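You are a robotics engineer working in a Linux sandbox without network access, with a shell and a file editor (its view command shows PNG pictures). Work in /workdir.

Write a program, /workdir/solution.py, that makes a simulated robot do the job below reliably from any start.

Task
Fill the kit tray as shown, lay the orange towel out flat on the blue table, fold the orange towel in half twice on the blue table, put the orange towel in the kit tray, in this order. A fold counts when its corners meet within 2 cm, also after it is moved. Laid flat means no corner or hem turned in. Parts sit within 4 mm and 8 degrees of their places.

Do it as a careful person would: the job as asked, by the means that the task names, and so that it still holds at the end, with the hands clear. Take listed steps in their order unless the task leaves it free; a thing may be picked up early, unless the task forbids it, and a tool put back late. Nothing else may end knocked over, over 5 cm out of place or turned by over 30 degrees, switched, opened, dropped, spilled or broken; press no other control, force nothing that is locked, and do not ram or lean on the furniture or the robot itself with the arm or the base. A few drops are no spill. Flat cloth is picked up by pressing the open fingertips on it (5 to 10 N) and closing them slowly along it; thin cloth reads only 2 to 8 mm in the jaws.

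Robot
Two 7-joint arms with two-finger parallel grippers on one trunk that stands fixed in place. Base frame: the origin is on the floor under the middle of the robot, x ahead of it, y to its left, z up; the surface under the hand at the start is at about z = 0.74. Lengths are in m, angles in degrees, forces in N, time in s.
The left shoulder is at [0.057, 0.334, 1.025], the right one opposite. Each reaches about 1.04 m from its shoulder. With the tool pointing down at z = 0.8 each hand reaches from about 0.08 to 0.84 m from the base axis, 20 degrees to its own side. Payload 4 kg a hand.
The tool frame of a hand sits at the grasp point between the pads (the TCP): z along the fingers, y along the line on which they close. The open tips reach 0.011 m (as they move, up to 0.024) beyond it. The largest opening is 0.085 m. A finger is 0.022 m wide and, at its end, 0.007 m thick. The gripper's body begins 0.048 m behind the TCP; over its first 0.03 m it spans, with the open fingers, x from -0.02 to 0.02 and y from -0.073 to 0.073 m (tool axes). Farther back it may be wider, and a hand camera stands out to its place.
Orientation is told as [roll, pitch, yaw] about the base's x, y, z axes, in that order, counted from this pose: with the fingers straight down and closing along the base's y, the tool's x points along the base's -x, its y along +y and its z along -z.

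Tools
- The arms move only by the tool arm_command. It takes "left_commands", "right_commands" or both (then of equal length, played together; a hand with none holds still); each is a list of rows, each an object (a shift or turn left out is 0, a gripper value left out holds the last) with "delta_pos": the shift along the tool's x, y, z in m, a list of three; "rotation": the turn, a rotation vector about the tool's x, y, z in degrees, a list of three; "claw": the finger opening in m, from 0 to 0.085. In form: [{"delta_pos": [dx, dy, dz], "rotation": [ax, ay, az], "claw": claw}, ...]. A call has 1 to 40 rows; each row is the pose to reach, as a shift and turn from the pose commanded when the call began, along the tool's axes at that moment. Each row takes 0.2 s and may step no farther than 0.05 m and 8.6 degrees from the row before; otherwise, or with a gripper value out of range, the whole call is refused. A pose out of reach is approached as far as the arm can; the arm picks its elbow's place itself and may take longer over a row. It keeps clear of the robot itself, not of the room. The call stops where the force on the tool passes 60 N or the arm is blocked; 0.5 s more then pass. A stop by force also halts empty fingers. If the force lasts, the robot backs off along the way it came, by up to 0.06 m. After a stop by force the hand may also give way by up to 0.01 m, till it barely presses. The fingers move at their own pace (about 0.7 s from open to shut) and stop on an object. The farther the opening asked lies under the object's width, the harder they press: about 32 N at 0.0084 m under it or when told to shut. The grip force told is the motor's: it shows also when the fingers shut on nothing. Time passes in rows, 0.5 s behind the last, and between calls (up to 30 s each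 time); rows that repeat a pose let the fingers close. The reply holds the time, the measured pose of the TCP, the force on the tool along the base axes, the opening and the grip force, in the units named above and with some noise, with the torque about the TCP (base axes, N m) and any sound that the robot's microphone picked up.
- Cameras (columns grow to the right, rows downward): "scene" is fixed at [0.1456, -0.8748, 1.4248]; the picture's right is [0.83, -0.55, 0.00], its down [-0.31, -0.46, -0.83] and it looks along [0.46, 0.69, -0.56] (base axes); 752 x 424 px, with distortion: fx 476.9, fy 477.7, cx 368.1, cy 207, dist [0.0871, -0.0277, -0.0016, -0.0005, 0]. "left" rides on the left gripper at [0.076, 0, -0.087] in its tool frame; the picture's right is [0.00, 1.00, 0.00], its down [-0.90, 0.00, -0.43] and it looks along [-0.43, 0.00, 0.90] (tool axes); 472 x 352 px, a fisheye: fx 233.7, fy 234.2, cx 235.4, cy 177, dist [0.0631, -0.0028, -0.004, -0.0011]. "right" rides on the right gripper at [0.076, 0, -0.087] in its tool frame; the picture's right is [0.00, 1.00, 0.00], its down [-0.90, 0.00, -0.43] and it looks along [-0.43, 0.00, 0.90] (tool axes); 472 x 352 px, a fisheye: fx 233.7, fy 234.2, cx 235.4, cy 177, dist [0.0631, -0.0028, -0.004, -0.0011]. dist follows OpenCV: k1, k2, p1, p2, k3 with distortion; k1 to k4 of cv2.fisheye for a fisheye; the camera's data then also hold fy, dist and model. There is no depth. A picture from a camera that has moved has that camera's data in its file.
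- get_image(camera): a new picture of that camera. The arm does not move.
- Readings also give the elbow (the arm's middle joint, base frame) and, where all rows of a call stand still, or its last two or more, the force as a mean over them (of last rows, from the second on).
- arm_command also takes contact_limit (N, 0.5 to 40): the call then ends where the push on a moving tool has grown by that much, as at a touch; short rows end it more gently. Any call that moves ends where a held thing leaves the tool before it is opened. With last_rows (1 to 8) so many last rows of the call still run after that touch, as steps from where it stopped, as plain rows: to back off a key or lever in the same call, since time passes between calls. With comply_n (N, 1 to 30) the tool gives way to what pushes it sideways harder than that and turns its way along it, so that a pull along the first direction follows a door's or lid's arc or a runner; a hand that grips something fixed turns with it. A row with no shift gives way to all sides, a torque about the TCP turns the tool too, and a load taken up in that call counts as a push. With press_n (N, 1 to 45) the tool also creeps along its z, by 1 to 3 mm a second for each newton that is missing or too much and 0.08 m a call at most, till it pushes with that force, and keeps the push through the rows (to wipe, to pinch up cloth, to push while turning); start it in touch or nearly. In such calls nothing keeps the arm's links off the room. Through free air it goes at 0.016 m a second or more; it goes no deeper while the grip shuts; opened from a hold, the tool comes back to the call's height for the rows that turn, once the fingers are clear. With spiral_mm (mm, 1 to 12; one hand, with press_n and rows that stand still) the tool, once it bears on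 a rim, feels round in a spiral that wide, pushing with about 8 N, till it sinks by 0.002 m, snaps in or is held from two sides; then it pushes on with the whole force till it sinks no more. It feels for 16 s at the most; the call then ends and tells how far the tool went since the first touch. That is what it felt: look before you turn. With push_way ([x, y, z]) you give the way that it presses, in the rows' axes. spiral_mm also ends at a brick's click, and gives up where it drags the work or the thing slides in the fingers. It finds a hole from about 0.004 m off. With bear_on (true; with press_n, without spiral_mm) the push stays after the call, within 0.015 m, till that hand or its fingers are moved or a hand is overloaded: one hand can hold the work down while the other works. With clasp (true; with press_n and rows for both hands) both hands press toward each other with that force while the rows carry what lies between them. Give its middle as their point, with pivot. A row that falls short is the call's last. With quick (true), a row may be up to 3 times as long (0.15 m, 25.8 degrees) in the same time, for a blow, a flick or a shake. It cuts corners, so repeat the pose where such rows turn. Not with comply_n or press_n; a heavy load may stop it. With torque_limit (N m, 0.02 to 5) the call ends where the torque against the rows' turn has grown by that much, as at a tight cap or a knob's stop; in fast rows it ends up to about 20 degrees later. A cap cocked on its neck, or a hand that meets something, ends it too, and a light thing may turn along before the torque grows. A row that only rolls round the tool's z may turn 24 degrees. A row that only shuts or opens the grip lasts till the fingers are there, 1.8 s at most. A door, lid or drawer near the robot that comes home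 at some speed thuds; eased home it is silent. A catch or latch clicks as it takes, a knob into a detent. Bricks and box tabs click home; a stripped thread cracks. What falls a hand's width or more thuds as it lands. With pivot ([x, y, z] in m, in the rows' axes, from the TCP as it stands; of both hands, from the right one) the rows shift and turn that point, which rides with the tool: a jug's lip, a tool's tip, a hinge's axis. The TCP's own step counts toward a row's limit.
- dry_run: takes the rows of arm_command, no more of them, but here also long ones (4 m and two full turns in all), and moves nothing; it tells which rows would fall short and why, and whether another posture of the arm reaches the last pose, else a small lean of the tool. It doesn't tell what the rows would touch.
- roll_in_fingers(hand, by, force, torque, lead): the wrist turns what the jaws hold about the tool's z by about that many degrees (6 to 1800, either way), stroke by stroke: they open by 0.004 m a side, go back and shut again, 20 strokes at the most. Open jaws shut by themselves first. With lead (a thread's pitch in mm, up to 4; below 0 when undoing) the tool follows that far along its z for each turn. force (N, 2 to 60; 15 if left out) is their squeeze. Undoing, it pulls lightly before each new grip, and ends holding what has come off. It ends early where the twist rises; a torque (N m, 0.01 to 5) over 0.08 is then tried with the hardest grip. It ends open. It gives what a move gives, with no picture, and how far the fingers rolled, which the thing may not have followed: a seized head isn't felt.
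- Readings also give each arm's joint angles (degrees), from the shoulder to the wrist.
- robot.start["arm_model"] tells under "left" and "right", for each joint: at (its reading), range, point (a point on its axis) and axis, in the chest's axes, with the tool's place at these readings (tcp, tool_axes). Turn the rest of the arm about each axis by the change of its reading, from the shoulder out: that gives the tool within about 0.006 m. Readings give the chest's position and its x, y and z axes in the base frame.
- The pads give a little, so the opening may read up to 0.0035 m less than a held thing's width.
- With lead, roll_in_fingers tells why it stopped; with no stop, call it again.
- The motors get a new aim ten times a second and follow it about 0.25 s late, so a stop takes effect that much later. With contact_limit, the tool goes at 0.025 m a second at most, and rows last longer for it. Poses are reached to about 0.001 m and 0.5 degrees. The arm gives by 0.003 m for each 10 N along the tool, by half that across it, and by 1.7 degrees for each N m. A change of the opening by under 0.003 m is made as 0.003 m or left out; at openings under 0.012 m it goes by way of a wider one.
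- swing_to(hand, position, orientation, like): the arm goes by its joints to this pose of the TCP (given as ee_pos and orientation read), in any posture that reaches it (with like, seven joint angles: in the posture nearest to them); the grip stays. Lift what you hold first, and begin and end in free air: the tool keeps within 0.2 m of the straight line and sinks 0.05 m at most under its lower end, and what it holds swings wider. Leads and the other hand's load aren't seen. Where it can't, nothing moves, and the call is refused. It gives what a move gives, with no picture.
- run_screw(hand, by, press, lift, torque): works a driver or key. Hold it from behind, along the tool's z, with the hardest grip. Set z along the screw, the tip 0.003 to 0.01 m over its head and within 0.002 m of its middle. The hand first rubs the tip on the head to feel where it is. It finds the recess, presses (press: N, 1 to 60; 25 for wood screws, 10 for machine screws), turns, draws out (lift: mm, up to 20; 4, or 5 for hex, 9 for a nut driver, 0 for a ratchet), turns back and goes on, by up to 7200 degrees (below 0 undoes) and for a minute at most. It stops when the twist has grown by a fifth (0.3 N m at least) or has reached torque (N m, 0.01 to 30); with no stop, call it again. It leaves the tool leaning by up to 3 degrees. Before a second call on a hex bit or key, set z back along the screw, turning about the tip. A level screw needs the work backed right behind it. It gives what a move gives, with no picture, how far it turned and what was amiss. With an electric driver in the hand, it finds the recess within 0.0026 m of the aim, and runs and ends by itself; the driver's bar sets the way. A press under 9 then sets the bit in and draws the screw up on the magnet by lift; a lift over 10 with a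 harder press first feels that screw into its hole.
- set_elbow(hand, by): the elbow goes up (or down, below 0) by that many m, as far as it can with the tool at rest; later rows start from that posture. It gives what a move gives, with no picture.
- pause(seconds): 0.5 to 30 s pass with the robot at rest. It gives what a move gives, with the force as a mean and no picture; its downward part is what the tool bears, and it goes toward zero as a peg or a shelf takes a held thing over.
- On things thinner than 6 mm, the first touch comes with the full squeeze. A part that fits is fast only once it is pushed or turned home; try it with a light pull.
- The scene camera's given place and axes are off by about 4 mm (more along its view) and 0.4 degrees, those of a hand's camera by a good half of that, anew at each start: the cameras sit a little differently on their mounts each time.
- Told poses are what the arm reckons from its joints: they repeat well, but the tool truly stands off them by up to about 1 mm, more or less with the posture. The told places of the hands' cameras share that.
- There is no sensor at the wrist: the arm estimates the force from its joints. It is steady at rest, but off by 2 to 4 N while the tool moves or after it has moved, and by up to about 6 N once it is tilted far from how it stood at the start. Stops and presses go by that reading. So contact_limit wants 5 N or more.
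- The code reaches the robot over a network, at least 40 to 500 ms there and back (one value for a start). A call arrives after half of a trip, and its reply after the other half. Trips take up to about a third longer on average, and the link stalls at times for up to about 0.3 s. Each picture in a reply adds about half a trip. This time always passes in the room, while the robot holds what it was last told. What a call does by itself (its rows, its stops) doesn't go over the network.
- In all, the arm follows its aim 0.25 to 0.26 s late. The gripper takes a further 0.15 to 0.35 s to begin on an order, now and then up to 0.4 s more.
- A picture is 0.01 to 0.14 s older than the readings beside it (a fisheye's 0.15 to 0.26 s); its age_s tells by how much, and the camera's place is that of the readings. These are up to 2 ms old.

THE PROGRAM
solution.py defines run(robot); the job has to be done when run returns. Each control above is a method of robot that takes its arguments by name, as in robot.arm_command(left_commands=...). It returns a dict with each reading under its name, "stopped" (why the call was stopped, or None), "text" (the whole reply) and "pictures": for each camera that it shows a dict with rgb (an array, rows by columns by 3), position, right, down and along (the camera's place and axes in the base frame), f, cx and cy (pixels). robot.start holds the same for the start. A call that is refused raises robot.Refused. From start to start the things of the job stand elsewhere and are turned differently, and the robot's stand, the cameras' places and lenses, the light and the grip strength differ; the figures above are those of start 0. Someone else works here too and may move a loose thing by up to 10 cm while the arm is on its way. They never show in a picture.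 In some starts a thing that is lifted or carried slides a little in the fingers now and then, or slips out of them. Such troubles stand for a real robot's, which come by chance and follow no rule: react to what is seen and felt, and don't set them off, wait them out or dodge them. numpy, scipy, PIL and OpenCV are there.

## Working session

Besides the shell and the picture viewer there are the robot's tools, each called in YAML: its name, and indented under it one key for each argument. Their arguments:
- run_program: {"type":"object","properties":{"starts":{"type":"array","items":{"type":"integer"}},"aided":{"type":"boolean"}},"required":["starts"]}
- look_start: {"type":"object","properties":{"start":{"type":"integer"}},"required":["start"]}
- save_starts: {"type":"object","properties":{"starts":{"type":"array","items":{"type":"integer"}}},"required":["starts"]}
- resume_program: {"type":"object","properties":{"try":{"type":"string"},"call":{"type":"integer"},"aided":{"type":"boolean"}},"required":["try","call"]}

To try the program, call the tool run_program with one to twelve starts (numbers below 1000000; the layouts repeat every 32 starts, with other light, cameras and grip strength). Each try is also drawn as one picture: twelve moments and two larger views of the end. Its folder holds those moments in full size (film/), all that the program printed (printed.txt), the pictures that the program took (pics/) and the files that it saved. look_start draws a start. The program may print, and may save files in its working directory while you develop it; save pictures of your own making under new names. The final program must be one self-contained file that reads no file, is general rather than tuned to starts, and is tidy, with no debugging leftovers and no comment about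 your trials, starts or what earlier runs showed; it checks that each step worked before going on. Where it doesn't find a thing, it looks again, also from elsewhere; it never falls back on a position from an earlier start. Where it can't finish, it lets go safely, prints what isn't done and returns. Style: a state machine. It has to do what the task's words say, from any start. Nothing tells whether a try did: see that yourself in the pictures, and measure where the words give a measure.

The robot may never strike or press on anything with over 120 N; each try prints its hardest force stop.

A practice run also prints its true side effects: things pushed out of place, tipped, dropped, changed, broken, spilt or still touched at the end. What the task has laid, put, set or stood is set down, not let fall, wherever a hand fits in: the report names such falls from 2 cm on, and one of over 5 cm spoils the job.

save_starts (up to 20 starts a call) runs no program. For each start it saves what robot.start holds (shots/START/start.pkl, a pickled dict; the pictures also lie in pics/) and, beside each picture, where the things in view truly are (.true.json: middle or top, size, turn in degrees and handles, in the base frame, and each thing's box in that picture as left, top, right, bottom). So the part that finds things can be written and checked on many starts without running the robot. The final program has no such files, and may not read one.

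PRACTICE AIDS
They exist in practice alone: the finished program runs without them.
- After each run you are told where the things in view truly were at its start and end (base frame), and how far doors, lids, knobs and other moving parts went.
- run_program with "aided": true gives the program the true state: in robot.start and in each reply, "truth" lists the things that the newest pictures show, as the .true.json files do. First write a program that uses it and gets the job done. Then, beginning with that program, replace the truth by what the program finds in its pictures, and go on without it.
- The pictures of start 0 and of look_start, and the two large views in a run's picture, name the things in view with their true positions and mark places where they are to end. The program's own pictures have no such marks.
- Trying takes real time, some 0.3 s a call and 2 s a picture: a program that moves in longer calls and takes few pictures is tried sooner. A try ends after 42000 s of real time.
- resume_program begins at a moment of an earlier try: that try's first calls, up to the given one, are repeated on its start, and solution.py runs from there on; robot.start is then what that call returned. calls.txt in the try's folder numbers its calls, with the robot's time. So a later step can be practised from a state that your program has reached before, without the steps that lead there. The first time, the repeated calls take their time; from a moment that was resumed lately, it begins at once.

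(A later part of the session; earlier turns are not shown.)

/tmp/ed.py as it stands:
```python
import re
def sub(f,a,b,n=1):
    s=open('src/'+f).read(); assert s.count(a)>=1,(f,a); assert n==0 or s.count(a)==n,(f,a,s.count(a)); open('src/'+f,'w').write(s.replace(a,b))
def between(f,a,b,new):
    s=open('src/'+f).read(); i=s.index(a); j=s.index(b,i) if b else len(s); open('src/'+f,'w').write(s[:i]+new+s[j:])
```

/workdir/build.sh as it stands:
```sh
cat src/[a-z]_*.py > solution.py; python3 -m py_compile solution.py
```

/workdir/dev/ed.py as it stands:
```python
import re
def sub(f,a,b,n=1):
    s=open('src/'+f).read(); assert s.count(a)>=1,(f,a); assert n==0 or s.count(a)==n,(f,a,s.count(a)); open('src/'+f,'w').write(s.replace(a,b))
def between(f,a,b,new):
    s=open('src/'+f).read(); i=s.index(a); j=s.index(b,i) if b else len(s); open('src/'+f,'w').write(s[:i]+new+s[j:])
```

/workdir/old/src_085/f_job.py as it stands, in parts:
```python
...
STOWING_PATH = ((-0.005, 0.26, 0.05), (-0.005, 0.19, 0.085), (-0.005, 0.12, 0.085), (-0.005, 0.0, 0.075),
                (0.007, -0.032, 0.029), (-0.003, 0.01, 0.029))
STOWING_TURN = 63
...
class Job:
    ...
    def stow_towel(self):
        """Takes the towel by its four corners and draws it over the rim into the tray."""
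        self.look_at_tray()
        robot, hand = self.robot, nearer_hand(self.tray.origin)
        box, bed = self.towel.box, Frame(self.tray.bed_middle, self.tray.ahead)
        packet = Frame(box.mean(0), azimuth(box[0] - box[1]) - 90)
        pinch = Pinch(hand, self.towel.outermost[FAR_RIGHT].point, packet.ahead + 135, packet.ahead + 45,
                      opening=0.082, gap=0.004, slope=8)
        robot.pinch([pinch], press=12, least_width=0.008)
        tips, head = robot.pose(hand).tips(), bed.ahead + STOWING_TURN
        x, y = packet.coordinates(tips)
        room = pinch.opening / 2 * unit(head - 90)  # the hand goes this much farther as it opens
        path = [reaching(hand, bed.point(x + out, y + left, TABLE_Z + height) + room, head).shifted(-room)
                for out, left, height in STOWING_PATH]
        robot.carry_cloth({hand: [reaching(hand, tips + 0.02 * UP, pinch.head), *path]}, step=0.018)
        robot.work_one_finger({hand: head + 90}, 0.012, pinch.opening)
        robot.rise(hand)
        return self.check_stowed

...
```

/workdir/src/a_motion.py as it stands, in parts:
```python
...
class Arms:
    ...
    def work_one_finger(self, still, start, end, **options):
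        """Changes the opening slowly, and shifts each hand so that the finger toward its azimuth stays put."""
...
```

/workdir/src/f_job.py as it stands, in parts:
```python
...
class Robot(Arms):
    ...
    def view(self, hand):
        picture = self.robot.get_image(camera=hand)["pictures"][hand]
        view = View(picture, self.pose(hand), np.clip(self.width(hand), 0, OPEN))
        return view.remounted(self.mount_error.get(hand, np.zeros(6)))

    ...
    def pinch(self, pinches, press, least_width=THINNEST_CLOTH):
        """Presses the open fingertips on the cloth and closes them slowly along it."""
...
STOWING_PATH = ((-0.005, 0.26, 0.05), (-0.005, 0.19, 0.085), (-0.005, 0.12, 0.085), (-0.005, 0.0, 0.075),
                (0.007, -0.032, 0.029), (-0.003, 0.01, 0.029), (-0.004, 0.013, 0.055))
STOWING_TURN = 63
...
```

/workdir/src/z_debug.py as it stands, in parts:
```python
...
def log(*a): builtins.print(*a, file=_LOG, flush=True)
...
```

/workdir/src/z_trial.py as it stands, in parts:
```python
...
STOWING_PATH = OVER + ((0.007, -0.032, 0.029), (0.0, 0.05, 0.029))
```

```bash
cd /workdir && sed -n 420,680p src/f_job.py
```

```text
    def set_part_down(self):
        hand = self.held.hand
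        self.robot.move({hand: [self.transfer.place.shifted(0.013 * UP)]}, step=0.015)
        self.robot.lower_until_touch(hand, 0.025)
        self.let_part_go()
        return self.choose_move

    def insert_part(self):
        """Lowers the part into its pocket, feeling round for it if it lands on the rim."""
        robot, grasp, kind = self.robot, self.held, self.wanted
        hand, before = grasp.hand, self.tray
        depth = Tray.INSERT_Z - Tray.SEAT_Z
        robot.stay([hand], [None])
        self.see_tray([robot.view(hand)])
        check_part(self, grasp.carried_to(robot.pose(hand)), "held")
        if flat_distance(before.pocket(kind), self.tray.pocket(kind)) > 0.015:
            raise Setback("the tray has moved")
        planned = self.transfer.place
        place = grasp.setting_on(self.tray.pocket(kind), planned.head + self.tray.ahead - before.ahead, planned.tilt)

        def left_to_go():
            log("DEPTH %.1f" % (1e3 * (robot.pose(hand).p[2] - place.p[2])))
            return robot.pose(hand).p[2] - place.p[2]

        above = place.shifted((depth + 0.015) * UP)
        robot.move({hand: [above.raised_to(robot.pose(hand).p[2]), above]}, step=0.015)
        robot.follow({hand: [above.shifted(-0.003 * UP), place.shifted(-0.006 * UP)]}, step=0.003, contact_limit=7)
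        self.check_hold()
        if abs(left_to_go() - depth) < 0.007:
            robot.stay([hand], [None, None], press_n=10, spiral_mm=6, push_way=(-UP @ place.axes).tolist())
        if left_to_go() > depth - 0.007:
            raise Setback(f"the {kind.name} does not go into its pocket")
        self.let_part_go()
        return self.choose_move

    # ------------------------------------------------------------ the towel

    def see_towel(self, target, height, layers):
        views = self.robot.look_round(nearer_hand(self.tray.origin), target, height, (10, -45))
        self.towel = Towel(self.table, self.bench.ahead, views, layers)
        self.towel_spot = self.towel.box.mean(0)
        check_towel(self, layers)
        return views

    def look_over_bench(self):
        self.see_tray(self.see_towel(self.bench.point(0.19, self.variation / 2), 0.45, layers=1))

    def inspect_towel(self):
        self.checkpoint, self.bench = self.inspect_towel, Bench.for_both_arms(self.table, self.tray)
        self.look_over_bench()
        return self.fold_once if self.towel.is_flat else self.pick_towel_up

    def take_one_layer(self, pinches):
        robot = self.robot
        self.tries += 1
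        robot.pinch(pinches, press=7 if pinches[0].slope else 5)
        self.checkpoint = self.inspect_towel
        again = [pinch.on_top() for pinch in pinches if pinch.slope and robot.width(pinch.hand) > DOUBLED_CLOTH]
        if again and all(pinch.pose and abs(pinch.pose.tilt) < 20 for pinch in again):
            robot.release_cloth({pinch.hand: pinch.inward + 180 for pinch in again}, 0.0)
            robot.pinch(again, press=5)
        robot.carry_cloth({pinch.hand: [robot.pose(pinch.hand).shifted(0.08 * UP)] for pinch in pinches})

    def turn_to_the_front(self, hem):
        """Slides the towel round till this hem is the near one."""
        bench, middle = self.bench, self.towel.outline.mean(0)
        own = Frame(middle, bench.ahead + hem.turn)
        depth, across = own.coordinates(self.towel.outline)[0].max(), own.coordinates(hem.last.point)[1]
        self.robot.slide_cloth(middle, bench.point(0.39 - depth, -0.195 - across), -hem.turn / HEAP_FOLLOWS)
        self.look_over_bench()

    def choose_hem(self, sides):
        """The likeliest hem that both hands get at. On a sideways bench the towel may have to be turned for that."""
        for may_turn in (self.bench.is_sideways, self.bench.is_sideways, False):
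            terrain, hems = self.terrain(), find_hems(self.towel, self.bench, sides)
            handy = next((hem for hem in hems if hem.is_handy(terrain)), None)
            if not (hems and may_turn) or (handy and handy.doubt < hems[0].doubt + 2):
                return handy
            self.turn_to_the_front(hems[0])
            sides = (True,)

    def pick_towel_up(self):
        """Takes the towel by the ends of a hem; where that has not helped, by the opposite hem, then by one corner."""
        gain = (self.towel.area - self.area_before) / (TOWEL_SIDE ** 2 - self.area_before)
        self.area_before = max(self.area_before, min(self.towel.area, 0.97 * TOWEL_SIDE ** 2))
        self.stalls = 0 if gain > 0.2 else self.stalls + 1
        sides = {0: (True, False), 1: (not self.by_near_hem,)}.get(self.stalls, ())
        if hem := self.choose_hem(sides):
            self.by_near_hem = hem.is_near or self.bench.is_sideways
            self.take_one_layer(hem.pinches)
            return self.spread_towel
        pinch = plan_single_pinch(self.towel, self.terrain())
        self.robot.make_way_for(pinch.hand)
        self.take_one_layer([pinch])
        return self.trail_towel

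    def undo_first_fold(self):
        far_right, far_left = self.towel.outermost[2:]
        self.checkpoint, self.by_near_hem, self.area_before = self.inspect_towel, False, 0.0
        self.take_one_layer([Pinch.of_corner(hand, corner, self.bench).on_top()
                             for hand, corner in zip(HANDS, (far_left, far_right))])
        return self.spread_towel

    def shake_out(self):
        self.take_one_layer([Pinch.of_middle(nearer_hand(self.tray.origin), self.towel)])
        return self.trail_towel

    def spread_towel(self):
        """Lets the towel hang, draws its hem taut, and lays it down with that hem last."""
        robot, bench = self.robot, self.bench
        stations, turn = (LAYING_BACK, 45) if self.by_near_hem else (LAYING_FORTH, -45)

        def paths(aside, stations):
            return {hand: [reaching(hand, bench.point(depth, side * aside, TABLE_Z + height),
                                    bench.ahead + side * turn + bench.half_turn(hand, turn))
                           for depth, height in stations] for hand, side in SIDE.items()}

        def half_gap():
            return flat_distance(*(robot.pose(hand).tips() for hand in HANDS)) / 2

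        robot.carry_cloth({hand: robot.route(hand, first, TABLE_Z)[1:-1] + [second]
                           for hand, (first, second) in paths(min(half_gap(), 0.125), stations[:2]).items()})
        robot.follow({hand: [robot.pose(hand).shifted((0.147 - half_gap()) * side * unit(bench.ahead + 90))]
                      for hand, side in SIDE.items()}, step=0.002, contact_limit=5)
        log("GAP %.3f" % half_gap(), robot.width("left"), robot.width("right"))
        robot.carry_cloth(paths(half_gap(), stations[2:]))
        robot.release_cloth({hand: bench.ahead + side * (turn + 90) for hand, side in SIDE.items()}, 0.04, 0.005)
        return self.inspect_towel

    def trail_towel(self):
        """Lets the towel hang from one hand and draws it out along the table, which brings a hem to light."""
        robot = self.robot
        self.checkpoint, self.area_before = self.inspect_towel, 0.0
        hand, *others = robot.hands_with_cloth()
        if others:
            robot.stay(others, [0.05])
        here, lane = robot.pose(hand), self.bench.lane(hand)
        robot.carry_cloth({hand: [reaching(hand, here.tips() + 0.05 * UP, here.head)]})
        robot.make_way_for(hand)
        robot.carry_cloth({hand: [reaching(hand, lane.point(along, 0.0, TABLE_Z + height), self.table.ahead)
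                                  for along, height in TRAILING_PATH]})
        robot.release_cloth({hand: lane.ahead + 180}, 0.04)
        return self.inspect_towel

    def glance(self, hand, layers, find, expected):
        """Where a corner or an edge of the towel lies by now, as a hand sees it in mid-fold."""
        self.robot.stay([hand], [None])
        seen = find(Towel(self.table, self.bench.ahead, [self.robot.view(hand)], layers), expected)
        check_glance(self, hand, layers, seen, expected)
        return seen if flat_distance(seen, expected) < 0.1 / layers else expected

    def fold_once(self):
        """Lifts the near corners, which draws the far hem into easy reach, and lays them on its corners."""
        robot, bench = self.robot, self.bench
        near_left, near_right, far_right, far_left = self.towel.outermost
        swap = {hand: bench.half_turn(hand, -90) for hand in HANDS}
        robot.pinch([Pinch(hand, corner.point, corner.inward, wrap(corner.inward - 90 * SIDE[hand] + swap[hand]))
                     for hand, corner in zip(HANDS, (near_left, near_right))], press=7)

        def paths(left, right, stations):
            hem = Frame((left + right) / 2, azimuth(left - right) - 90).nudged(*FOLD_SKEW)
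            return {hand: [reaching(hand, hem.point(-short, side * HALF_HAND_GAP, TABLE_Z + height),
                                    hem.ahead + side * turn + swap[hand]) for short, height, turn in stations]
                    for hand, side in SIDE.items()}

        drawn = 0.08 if bench.is_sideways else 0.155
        ends = [corner.point - drawn * unit(bench.ahead) for corner in (far_left, far_right)]
        robot.carry_cloth(paths(*ends, [(0.335 - drawn, 0.06, -135), *FIRST_FOLD[:-2]]))
        ends = [self.glance(hand, 1, Towel.corner_near, end) for hand, end in zip(HANDS, ends)]
        robot.carry_cloth(paths(*ends, FIRST_FOLD[-2:]), step=0.02)
        outward = {hand: robot.pose(hand).head + 90 * side + swap[hand] for hand, side in SIDE.items()}
        robot.release_cloth(outward, 0.05, 0.007)
        self.towel_spot = np.mean(ends, axis=0) - TOWEL_SIDE / 4 * unit(bench.ahead)
        return self.check_first_fold

    def corners_meet(self, index, layers):
        """Looks straight down on the corners that lie at this corner of the towel's box."""
        spot, onward = np.roll(self.towel.box, -index, axis=0)[:2]
        view, = self.robot.look_round(nearer_hand(spot), spot, 0.22, (0,))
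        spread = corner_spread(view, Frame(spot, azimuth(onward - spot)), layers)
        log("SPREAD %.1f" % (1e3 * spread), layers, index, *spot[:2], azimuth(onward - spot), view.position - spot)
        return spread < CORNER_TOLERANCE

    def check_first_fold(self):
        self.checkpoint = self.check_first_fold
        self.see_towel(self.towel_spot, 0.33, layers=2)
        if self.towel.is_folded_once and self.corners_meet(FAR_RIGHT, 2) and self.corners_meet(FAR_LEFT, 2):
            return self.fold_again
        return self.shake_out if self.bench.is_sideways else self.undo_first_fold

    def fold_again(self):
        """Takes both layers at the left edge and lays them on the right one."""
        robot, hand = self.robot, "left"
        crease = [corner.point for corner in self.towel.outermost[:2]]
        rightward = azimuth(crease[1] - crease[0])
        start, end = (self.towel.edge_near(point + by * unit(rightward + 90)) for point, by in zip(crease, FROM_CREASE))
        pinch = Pinch(hand, start, rightward, rightward + 90, opening=0.056, gap=0.008, slope=9)
        robot.make_way_for(hand)
        robot.pinch([pinch], press=10, least_width=DOUBLED_CLOTH)

        def path(edge, stations):
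            return {hand: [reaching(hand, edge - short * unit(rightward) + height * UP, pinch.head)
                           for short, height in stations]}

        robot.carry_cloth(path(end, SECOND_FOLD[:-2]), step=0.02)
        shift = (self.glance(hand, 3, Towel.edge_near, end) - end) @ unit(rightward)
        robot.carry_cloth(path(end + shift * unit(rightward), SECOND_FOLD[-2:]), step=0.02)
        robot.release_cloth({hand: rightward}, 0.045, 0.003)
        self.towel_spot = self.towel_spot + TOWEL_SIDE / 4 * unit(rightward)
        return self.check_second_fold

    def check_second_fold(self):
        self.checkpoint = self.check_second_fold
        self.see_towel(self.towel_spot, 0.28, layers=4)
        if not (self.towel.is_folded_twice and self.corners_meet(FAR_RIGHT, 4)):
            return self.shake_out
        return self.turn_folded_towel if self.bench.is_sideways else self.stow_towel

    def turn_folded_towel(self):
        """Slides the towel round, so that its open side faces the tray."""
        start, self.towel_spot = self.towel_spot, self.bench.point(0.27, -0.06)
        self.bench = Bench.across(self.table, self.tray)
        self.robot.slide_cloth(start, self.towel_spot, 90)
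        return self.check_second_fold

    def stow_towel(self):
        """Takes the towel by its four corners and draws it over the rim into the tray."""
        self.look_at_tray()
        robot, hand = self.robot, nearer_hand(self.tray.origin)
        box, bed = self.towel.box, Frame(self.tray.bed_middle, self.tray.ahead)
        packet = Frame(box.mean(0), azimuth(box[0] - box[1]) - 90)
        pinch = Pinch(hand, self.towel.outermost[FAR_RIGHT].point, packet.ahead + 135, packet.ahead + 45,
                      opening=OPEN, gap=0.002, slope=8)
        robot.pinch([pinch], press=12, least_width=0.008)
        tips, head = robot.pose(hand).tips(), bed.ahead + STOWING_TURN
        x, y = packet.coordinates(tips)
        room = pinch.opening / 2 * unit(head - 90)  # the hand goes this much farther as it opens
        path = [reaching(hand, bed.point(x + out, y + left, TABLE_Z + height) + room, head).shifted(-room)
                for out, left, height in STOWING_PATH]
        robot.carry_cloth({hand: [reaching(hand, tips + 0.02 * UP, pinch.head), *path]}, step=0.018)
        for a, b in zip((.012, .018, .024, .030, .036, .044), (.018, .024, .030, .036, .044, pinch.opening)):
            robot.work_one_finger({hand: head + 90}, a, b)
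            if b < .05: robot.view(hand); log("DROP", b)
        robot.rise(hand)
        return self.check_stowed

    def check_stowed(self):
        self.checkpoint = self.check_stowed
        self.see_tray(self.see_towel(self.tray.bed_middle, 0.28, layers=5))
        is_stowed = self.towel.is_folded_twice and self.tray.bed_holds(self.towel.outline)
        return self.finish if is_stowed and self.corners_meet(FAR_RIGHT, 5) else self.shake_out


def run(robot):
    try: Trial(Spy(robot)).run()
    except Exception: log(__import__('traceback').format_exc())
```

```bash
cd /workdir && cat src/e_towel.py; cat dev/sv.sh dev/last.sh; cat dev/z_trial_full.py; cat src/z_trial.py
```

```text
# ---------------------------------------------------------------- seeing the towel

TOWEL_SIDE, LAYER = 0.35, 0.006
CELL = 0.001  # of the top views
FAR_RIGHT, FAR_LEFT = 2, 3  # among the corners of the towel's box


@dataclass(frozen=True)
class Corner:
    """A point of the towel's outline where two fairly straight edges meet."""
    index: int
    point: np.ndarray
    inward: float
    angle: float
    bluntness: float  # how far the cloth ends short of where the edges would meet
    waviness: float

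    @property
    def doubt(self):
        """Small for a true corner that lies flat."""
        return abs(self.angle - 90) / 20 + self.bluntness / 0.008 + self.waviness / 0.002


def redness(rgb):
    red, _, blue = cv2.split(rgb)
    return (red - blue) / (red + blue + 0.1)


def log_brightness(rgb):
    return np.log(rgb[..., :2] + 0.02).mean(2)


def shows_a_flap(view, grid, mask):
    """Whether a sharp step in brightness runs well inside the mask."""
    seen = ndimage.binary_fill_holes(mask) & (view.labels_at(grid) != UNSEEN)
    inside = ndimage.distance_transform_edt(ndimage.binary_erosion(seen)) > 0.031 / CELL
    steepness = ndimage.gaussian_gradient_magnitude(log_brightness(view.sample(view.rgb, grid)), 1.5)
    return (steepness[inside] > 0.033).sum() > 100


def corner_spread(view, corner, layers):
    """How far lower layers stand out from the top one at a corner of the folded towel, given as a frame."""
    patch = corner.point(*np.mgrid[-0.015:0.075:CELL, -0.015:0.075:CELL], TABLE_Z + layers * LAYER)
    rgb = view.sample(view.rgb, patch)
    light, top = log_brightness(rgb), [25, 25]

    def rise(axis, start, end):
        """The brightness gain along one axis, in a strip that far from the top layer's corner."""
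        return np.gradient(light.take(top[1 - axis] + np.arange(start, end), 1 - axis).mean(1 - axis))[:60]

    for axis in (0, 1, 0):
        steps = rise(axis, 4, 24)
        top[axis] = np.flatnonzero((steps == ndimage.maximum_filter1d(steps, 5)) & (steps > 0.018)).max(initial=2)
    for axis in (0, 1):
        top[axis] += rise(axis, 1, 5)[top[axis] - 2:top[axis] + 7].argmax() - 2
    cloth = np.argwhere(ndimage.binary_opening(redness(rgb) > 0.2)[:top[0] + 9, :top[1] + 9])
    return CELL * np.linalg.norm(top - cloth.min(0, initial=len(patch)))


class Towel:
    """The towel's outline on the table, counterclockwise in even steps."""
    STEP = 0.002

    def __init__(self, table, ahead, views, layers):
        self.ahead, z = ahead, TABLE_Z + layers * LAYER / 2
        grid = table.point(*np.mgrid[0.003:0.445:CELL, table.right_end + 0.03:table.left_end:CELL], z)
        red = [np.where(view.labels_at(grid) == UNSEEN, np.nan, view.sample(redness(view.rgb), grid)) for view in views]
        mask = largest_blob(ndimage.binary_opening(np.fmin.reduce(red) > 0.1, iterations=2))
        self.area = ndimage.binary_fill_holes(mask).sum() * CELL ** 2
        if self.area < 0.008:
            raise Setback("the towel is not in sight")
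        self.is_smooth = not all(shows_a_flap(view, grid, mask) for view in views)
        contours, _ = cv2.findContours(np.uint8(mask), cv2.RETR_EXTERNAL, cv2.CHAIN_APPROX_NONE)
        columns, rows = contours[0][:, 0].T
        line = ndimage.gaussian_filter1d(grid[rows, columns], 1.5, axis=0, mode="wrap")
        run = np.r_[0, np.cumsum(np.linalg.norm(np.diff(line, axis=0), axis=1))]
        self.outline = np.stack([np.interp(np.arange(0, run[-1], self.STEP), run, v) for v in line.T], 1)

    def stretch(self, index, start, end):
        """The outline between two distances from one of its points."""
        steps = np.linspace(start, end, round(abs(end - start) / self.STEP) + 1) / self.STEP
        return self.outline[(index + np.round(steps).astype(int)) % len(self.outline)]

    def index_near(self, point):
        return np.linalg.norm((self.outline - point)[:, :2], axis=1).argmin()

    def edge_near(self, point):
        return at_height(self.stretch(self.index_near(point), -0.012, 0.012).mean(0), TABLE_Z)

    def corner_near(self, point):
        return min((corner.point for corner in self.corners), key=lambda p: flat_distance(p, point), default=point)

    @cached_property
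    def corners(self):
        before, after = (np.roll(self.outline, by, axis=0) - self.outline for by in (14, -14))
        bend = np.degrees(np.arctan2(np.cross(after, before)[:, 2], (after * before).sum(1))) % 360
        sharpest = (bend == ndimage.minimum_filter1d(bend, 25, mode="wrap")) & (bend < 150)
        return [self._corner(index) for index in np.flatnonzero(sharpest)]

    def _corner(self, index):
        legs = [self.stretch(index, 0.012 * way, 0.056 * way) for way in (1, -1)]
        ways = [azimuth(leg[-8:].mean(0) - leg[:8].mean(0)) for leg in legs]
        normals = np.array([unit(ways[0] - 90), unit(ways[1] + 90)])
        angle = (ways[1] - ways[0]) % 360
        inward = ways[0] + angle / 2
        offsets = [leg @ normal for leg, normal in zip(legs, normals)]
        meeting = np.linalg.lstsq(normals, np.mean(offsets, axis=1), rcond=None)[0]
        tip = self.outline[index]
        bluntness = flat_distance(meeting, tip)
        point = meeting if bluntness < 0.008 else tip - 0.004 * unit(inward)
        return Corner(index, at_height(point, TABLE_Z), wrap(inward), angle, bluntness, np.std(offsets, axis=1).max())

    @cached_property
    def box(self):
        """The corners of the smallest rectangle round the towel: near left, near right, far right, far left."""
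        rectangle = cv2.minAreaRect(np.float32(self.outline[:, :2]))
        points = np.array([at_height(p, TABLE_Z) for p in cv2.boxPoints(rectangle)])
        return points[np.argsort([(azimuth(p - points.mean(0)) - self.ahead - 90) % 360 for p in points])]

    @property
    def size(self):
        """Along the table and across it."""
        return flat_distance(*self.box[:2]), flat_distance(*self.box[1:3])

    @cached_property
    def outermost(self):
        """The corners nearest to those of the box."""
        return [self._corner(self.index_near(point)) for point in self.box]

    @property
    def is_flat(self):
        tips = self.outline[[corner.index for corner in self.outermost]]
        sides, diagonals = (np.linalg.norm(tips - np.roll(tips, by, axis=0), axis=1) for by in (1, 2))
        log("FLAT?", np.int32(sides * 1e3), np.int32(diagonals[:2] * 1e3), np.round([c.doubt for c in self.outermost], 1))
        return (self.area > 0.95 * TOWEL_SIDE ** 2 and sides.min() > 0.94 * TOWEL_SIDE
                and diagonals.min() > 1.33 * TOWEL_SIDE and max(corner.doubt for corner in self.outermost) < 1.9)

    def is_rectangle(self, least, most):
        return (self.is_smooth and np.all(np.clip(self.size, least, most) == self.size)
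                and self.area > 0.85 * np.prod(self.size))

    @property
    def is_folded_once(self):
        return self.is_rectangle((0.335, 0.165), (0.375, 0.186))

    @property
    def is_folded_twice(self):
        return self.is_rectangle(0.165, 0.202)


# ---------------------------------------------------------------- planning the towel's moves

@dataclass(frozen=True)
class Bench(Frame):
    """The strip of the table on which the towel is laid and folded, with a hand on either side."""
    is_sideways: bool = False

    @classmethod
    def across(cls, table, tray):
        return cls(table.point(0.0, max(0.0, table.coordinates(tray.origin)[1] + 0.44)), table.ahead)

    @classmethod
    def for_both_arms(cls, table, tray):
        """Across the table; where the right arm is too short for that, along it toward the tray."""
        bench = cls.across(table, tray)
        if flat_distance(bench.point(table.FREE_DEPTH, -TOWEL_SIDE / 2), SHOULDER["right"]) < 1.0:
            return bench
        return cls(bench.point(0.23, 0.135), table.ahead - 90, is_sideways=True)

    def half_turn(self, hand, turn):
        """180 where a wrist can't well take that turn (the left hand's, mirrored for the right one) here,
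        so that the fingers swap places; else 0."""
        pose = Pose(self.point(0.2, SIDE[hand] * TOWEL_SIDE / 2), self.ahead + SIDE[hand] * turn)
        return 180 * (abs(wrist_turn(hand, pose)) > 130)

    def lane(self, hand):
        """The line along the table on which one hand alone can draw the towel out."""
        if self.is_sideways:
            return Frame(self.point(0.17, min(0.0, 0.1 * SIDE[hand])), self.ahead)
        return Frame(self.point(0.2, 0.03), self.ahead + 90 * SIDE[hand])


@dataclass(frozen=True)
class Pinch:
    """Fingers astride the towel's edge: one on the table beside it, the other on the cloth."""
    hand: str
    edge: np.ndarray
    inward: float
    head: float
    opening: float = 0.048
    gap: float = 0.008  # between the outer finger and the edge
    slope: float = 3.0  # of the line from the outer fingertip up to the inner one

    @classmethod
    def of_corner(cls, hand, corner, bench):
        """Along the corner's diagonal, or as nearly so as the arm's reach allows."""
        across = 90 * SIDE[hand] + bench.half_turn(hand, 45)
        choices = [cls(hand, corner.point, corner.inward + skew, wrap(corner.inward + skew + across))
                   for skew in (0, -10, 10, -20, 20)]
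        return min(choices, key=lambda pinch: max(abs(pinch.pose.tilt), 30) if pinch.pose else 90)

    @classmethod
    def of_middle(cls, hand, towel):
        middle = towel.outline.mean(0)
        head = azimuth(middle - SHOULDER[hand])
        return cls(hand, middle, head + 90, head, opening=0.04, gap=0.02, slope=0.0)

    @property
    def middle(self):
        return at_height(self.edge, TABLE_Z) + (self.opening / 2 - self.gap) * unit(self.inward)

    @cached_property
    def pose(self):
        """With the lowest edge of the fingertips on the table; None if it is out of reach."""
        roll = self.slope * np.sign(wrap(self.inward - self.head))
        for tilt in (0, 6, 12, -12, 18, 24, -24, 30, 36, 42, 48):
            rise = np.sin(np.radians([abs(tilt), self.slope])) @ [0.011, self.opening / 2 + 0.007]
            pose = Pose.of_tips(self.middle + rise * UP, self.head, tilt, roll, self.opening)
            if in_reach(self.hand, pose) and in_reach(self.hand, pose.shifted(0.1 * UP)):
                return pose
        return None

    def on_top(self):
        """Both fingers on the cloth, which takes up the top layer alone."""
        return replace(self, opening=0.04, gap=-0.018, slope=0.0)

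    def is_possible(self, terrain):
        if not self.pose:
            return False
        points = self.pose.p + hand_points(self.opening) @ self.pose.axes.T
        return terrain.overlap(points, 0.004) < 0.006


class Hem:
    """The towel's outline from one corner on to another."""

    def __init__(self, towel, first, second, bench):
        length = (second.index - first.index) % len(towel.outline) * towel.STEP
        self.span = flat_distance(first.point, second.point)
        self.doubt = (first.doubt + second.doubt + min(abs(length - TOWEL_SIDE + 0.005) / 0.02, 4)
                      + max(0.0, self.span - TOWEL_SIDE - 0.01) / 0.02)
        self.turn = wrap(azimuth(second.point - first.point) + 90 - bench.ahead)  # 0 for a straight near hem
        self.is_near = abs(self.turn) < 90
        self.last = second
        ends = (first, second) if self.is_near else (second, first)
        self.pinches = [Pinch.of_corner(*choice, bench) for choice in zip(HANDS, ends)]

    def is_handy(self, terrain):
        return abs(wrap(self.turn, 180)) < 50 and all(pinch.is_possible(terrain) for pinch in self.pinches)


def find_hems(towel, bench, sides):
    """What looks like whole hems, the likeliest first. sides tells which will do: True near ones, False far ones."""
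    hems = [Hem(towel, *ends, bench) for ends in itertools.permutations(towel.corners, 2)]
    hems = [hem for hem in hems if hem.is_near in sides and hem.doubt < 9 and hem.span > 0.22]
    log("HEM", sorted((round(float(h.doubt + 2 * (not h.is_near)), 1), bool(h.is_near)) for h in hems)[:3])
    return sorted(hems, key=lambda hem: hem.doubt + 2 * (abs(hem.turn) > 50))


def plan_single_pinch(towel, terrain):
    """A pinch of the clearest corner that a hand gets at, or else of the middle."""
    options = []
    for corner in sorted(towel.corners, key=lambda corner: corner.doubt):
        for hand in sorted(HANDS, key=lambda hand: flat_distance(corner.point, SHOULDER[hand])):
            bearing = azimuth(corner.point - SHOULDER[hand])
            options.append(Pinch(hand, corner.point, corner.inward, bearing + wrap(corner.inward + 90 - bearing, 180)))
    for pinch in options + [Pinch.of_middle(hand, towel) for hand in HANDS]:
        if pinch.is_possible(terrain):
            return pinch
    raise Setback("no hand gets at the towel")

python3 dev/res.py $1 $2 check_second_fold "$(cat dev/stowvar.py)
$3"
d=$(ls -dt runs/* | head -1); echo $d; grep -E "^(LC|TOWEL5|GRIP|SETB|Trace|[A-Za-z]*Error)" $d/log.txt; date +%T
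LAYOUTS=np.array([[0.661, 0.061], [0.589, 0.009], [0.495, 0.636], [0.59, 0.073], [0.73, 0.123], [0.692, 0.166], [0.682, -0.016], [0.667, 0.198], [0.647, 0.055], [0.628, 0.052], [0.673, 0.144], [0.679, 0.124], [0.767, 0.047], [0.747, 0.222], [0.634, 0.036], [0.671, 0.072], [0.719, 0.194], [0.706, -0.001], [0.607, -0.036], [0.625, 0.18], [0.712, 0.057], [0.649, 0.238], [0.661, 0.164], [0.616, 0.044], [0.668, 0.114], [0.609, 0.004], [0.739, 0.081], [0.683, 0.106], [0.633, 0.089], [0.612, 0.015], [0.66, 0.089], [0.643, -0.006]])
class Trial(Job):
    looks = 0
    def __init__(s, robot):
        s.layout = np.linalg.norm(LAYOUTS - robot.truth['orange towel']['centre'][:2], axis=1).argmin(); s.v = s.layout % len(VARIANTS)
        log('SETBACK V%d' % s.v); globals().update(VARIANTS[s.v]); Job.__init__(s, robot)
    def inspect_towel(s):
        s.looks += 1
        return Job.inspect_towel(s) if s.looks < 22 else None
VARIANTS = [{}]

class Trial(Job):
    def get_bearings(s):
        r = s.robot.robot; r.get_image(camera='scene'); T = r.truth; t = {'name': 'kit tray', 'top': [0.609, -0.452, 0.744], 'size': [0.242, 0.24], 'yaw': -88.0}
        s.table = Table(np.array([0.4279999999999999, -1.061552154416138e-16, 0]), -1.4210854715202004e-14, 0, 0); s.tray = Tray(np.array(t['top']) + .157 * unit(t['yaw'] + 90), t['yaw'] + 90)
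        y = s.table.coordinates(s.tray.origin)[1]; s.table = replace(s.table, right_end=y - .26, left_end=y + .93)
        s.filled = list(KIT); s.robot.mount_error = {h: np.array(m) for h, m in {'left': [0.0, 0.0, 0.0, 0.0, 0.0, 0.0], 'right': [-0.00105907188457477, 0.00126205897709578, -0.0022637587519158103, -0.11524706484076007, -0.08955201462604574, -0.02576562192068136]}.items()}
        s.bench = Bench.for_both_arms(s.table, s.tray); s.towel_spot = at_height(T['orange towel']['centre'], TABLE_Z)
        c = np.array([[0.796, 0.163, 0.749], [0.777, -0.183, 0.743], [0.438, -0.164, 0.743], [0.452, 0.168, 0.743]]); s.order = np.argsort([(azimuth(p - c.mean(0)) - s.bench.ahead - 90) % 360 for p in c])
        return s.check_second_fold
    def recover(s): return None
    def shake_out(s): return None
    def corners_meet(s, *a): return True
    def lc(s, tag):
        r = s.robot.robot; s.robot.view('right'); c = np.array(r.truth['orange towel']['own_corners'])[s.order][::-1][[0, 3, 2, 1]]
        p = s.robot.pose('right'); F = Frame(p.tips(s.robot.width('right')), p.head)
        log('LC', tag, ' '.join('(%.0f %.0f %.0f)' % (*(1e3 * np.array(F.coordinates(q))), 1e3 * (q[2] - .74)) for q in c), 'w%.1f z%.0f' % (1e3 * s.robot.width('right'), 1e3 * (F.origin[2] - .74)))
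    def check_second_fold(s):
        s.see_towel(s.towel_spot, 0.28, layers=4); return s.stow_towel
    def check_stowed(s):
        s.see_towel(s.tray.bed_middle, 0.28, layers=5); log('LC top', s.robot.robot.truth['orange towel']['top_z'])
    def stow_towel(self):
        robot, hand = self.robot, nearer_hand(self.tray.origin)
        box, bed = self.towel.box, Frame(self.tray.bed_middle, self.tray.ahead)
        packet = Frame(box.mean(0), azimuth(box[0] - box[1]) - 90)
        pinch = Pinch(hand, self.towel.outermost[FAR_RIGHT].point, packet.ahead + 135, packet.ahead + 45, opening=OPENING, gap=GAP, slope=SLOPE)
        robot.pinch([pinch], press=PRESS, least_width=0.008); self.lc('pinched')
        tips, head = robot.pose(hand).tips(), bed.ahead + STOWING_TURN
        x, y = packet.coordinates(tips)
        room = pinch.opening / 2 * unit(head - 90)
        path = [reaching(hand, bed.point(x + out, y + left, TABLE_Z + height) + room, head).shifted(-room) for out, left, height in STOWING_PATH]
        robot.carry_cloth({hand: [reaching(hand, tips + 0.02 * UP, pinch.head), *path]}, step=0.018)
        RELEASE(self, robot, hand, head)
        robot.rise(hand)
        return self.check_stowed
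OPENING, GAP, SLOPE, PRESS = .082, .004, 8, 12
def RELEASE(s, robot, hand, head):
    for a, b in ((.012, .035), (.035, .06), (.06, .082)):
        robot.work_one_finger({hand: head + 90}, a, b); s.lc('open')
def RELEASE(s, robot, hand, head): robot.work_one_finger({hand: head + 90}, 0.012, OPENING)
OVER = ((-0.005, 0.26, 0.05), (-0.005, 0.19, 0.085), (-0.005, 0.12, 0.085), (-0.005, 0.0, 0.075))
STOWING_PATH = OVER + ((0.007, -0.032, 0.029), (0.0, 0.05, 0.029))
```

```bash
cd /workdir && cat > /tmp/e.py <<'EOF'
exec(open('dev/ed.py').read())
sub('f_job.py', '''        for a, b in zip((.012, .018, .024, .030, .036, .044), (.018, .024, .030, .036, .044, pinch.opening)):
            robot.work_one_finger({hand: head + 90}, a, b)
            if b < .05: robot.view(hand); log("DROP", b)
''', '''        robot.work_one_finger({hand: head + 90}, 0.012, pinch.opening)
''', 1)
sub('f_job.py', ', (-0.003, 0.01, 0.029), (-0.004, 0.013, 0.055))', ', (-0.003, 0.01, 0.029))', 1)
EOF
python3 /tmp/e.py
sh dev/sv.sh 077_start176 349 "OPENING, GAP = .085, .002
STOWING_PATH = OVER + ((-0.012, -0.032, 0.029), (0.0, 0.02, 0.029))"
```

```text
(no output)
```

resume_program:
  try: "077_start176"
  call: 349
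  aided: true

```text
start 176: the program ran to its end; ended at 877 s after 22 calls; force stops 0; side effects: none; picture: runs/088_start176/film.png
truly, at the start (base frame, m): gloss bottle middle [0.517, 0.497, 0.798], turned -119.0 degrees; rain repellent bottle middle [0.601, 0.395, 0.783], turned -161.0 degrees; scent vial middle [0.721, 0.452, 0.773], turned -92.0 degrees; wax pot middle [0.7, 0.385, 0.764], turned -12.0 degrees; applicator block middle [0.495, 0.307, 0.766], turned 150.0 degrees; orange towel middle [0.719, 0.194, 0.76], its own corners [[0.757, 0.282, 0.744], [0.819, 0.148, 0.746], [0.757, 0.075, 0.743], [0.593, 0.315, 0.743]], 35% lying open; blue table top [0.794, -0.01, 0.74], turned -90.0 degrees; kit tray top [0.595, -0.345, 0.744], turned -90.0 degrees
truly, at the end (base frame, m): gloss bottle middle [0.762, -0.349, 0.806], turned -176.0 degrees; rain repellent bottle middle [0.765, -0.397, 0.791], turned -123.0 degrees; scent vial middle [0.766, -0.438, 0.781], turned 96.0 degrees; wax pot middle [0.768, -0.489, 0.772], turned -137.0 degrees; applicator block middle [0.769, -0.545, 0.774], turned 92.0 degrees; orange towel middle [0.603, -0.435, 0.756], its own corners [[0.696, -0.484, 0.766], [0.694, -0.483, 0.747], [0.696, -0.494, 0.748], [0.699, -0.499, 0.754]], 26% lying open; blue table top [0.794, -0.01, 0.74], turned -90.0 degrees; kit tray top [0.609, -0.452, 0.744], turned -88.0 degrees; kit tray middle [0.644, -0.45, 0.756], turned -88.0 degrees; leaflet middle [0.993, -0.308, 0.873], turned -101.0 degrees; folded t-shirt middle [0.665, 0.978, 0.769], turned -89.0 degrees; folded t-shirt middle [0.661, 0.968, 0.749], turned -91.0 degrees
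```

```bash
cd /workdir && sh dev/last.sh
```

```text
runs/088_start176
GRIP [0.012]
LC pinched (8 -12 64) (1 -6 21) (1 -5 15) (4 -5 9) w12.0 z9
TOWEL5 area 0.27 size 192 185 (-1 -15) (-2 -10) (-2 1) MAX 17 z [26 14  8  7]
LC top 0.775
09:54:52
```

```bash
cd /workdir && cp dev/z_trial_full.py src/z_trial.py && cat >> src/z_trial.py <<'EOF'
VARIANTS = [{}, {'STOWING_PATH': STOWING_PATH[:4] + ((-0.012, -0.032, 0.029), (0.0, 0.02, 0.029))}]
EOF
sh build.sh
```

```text
(no output)
```

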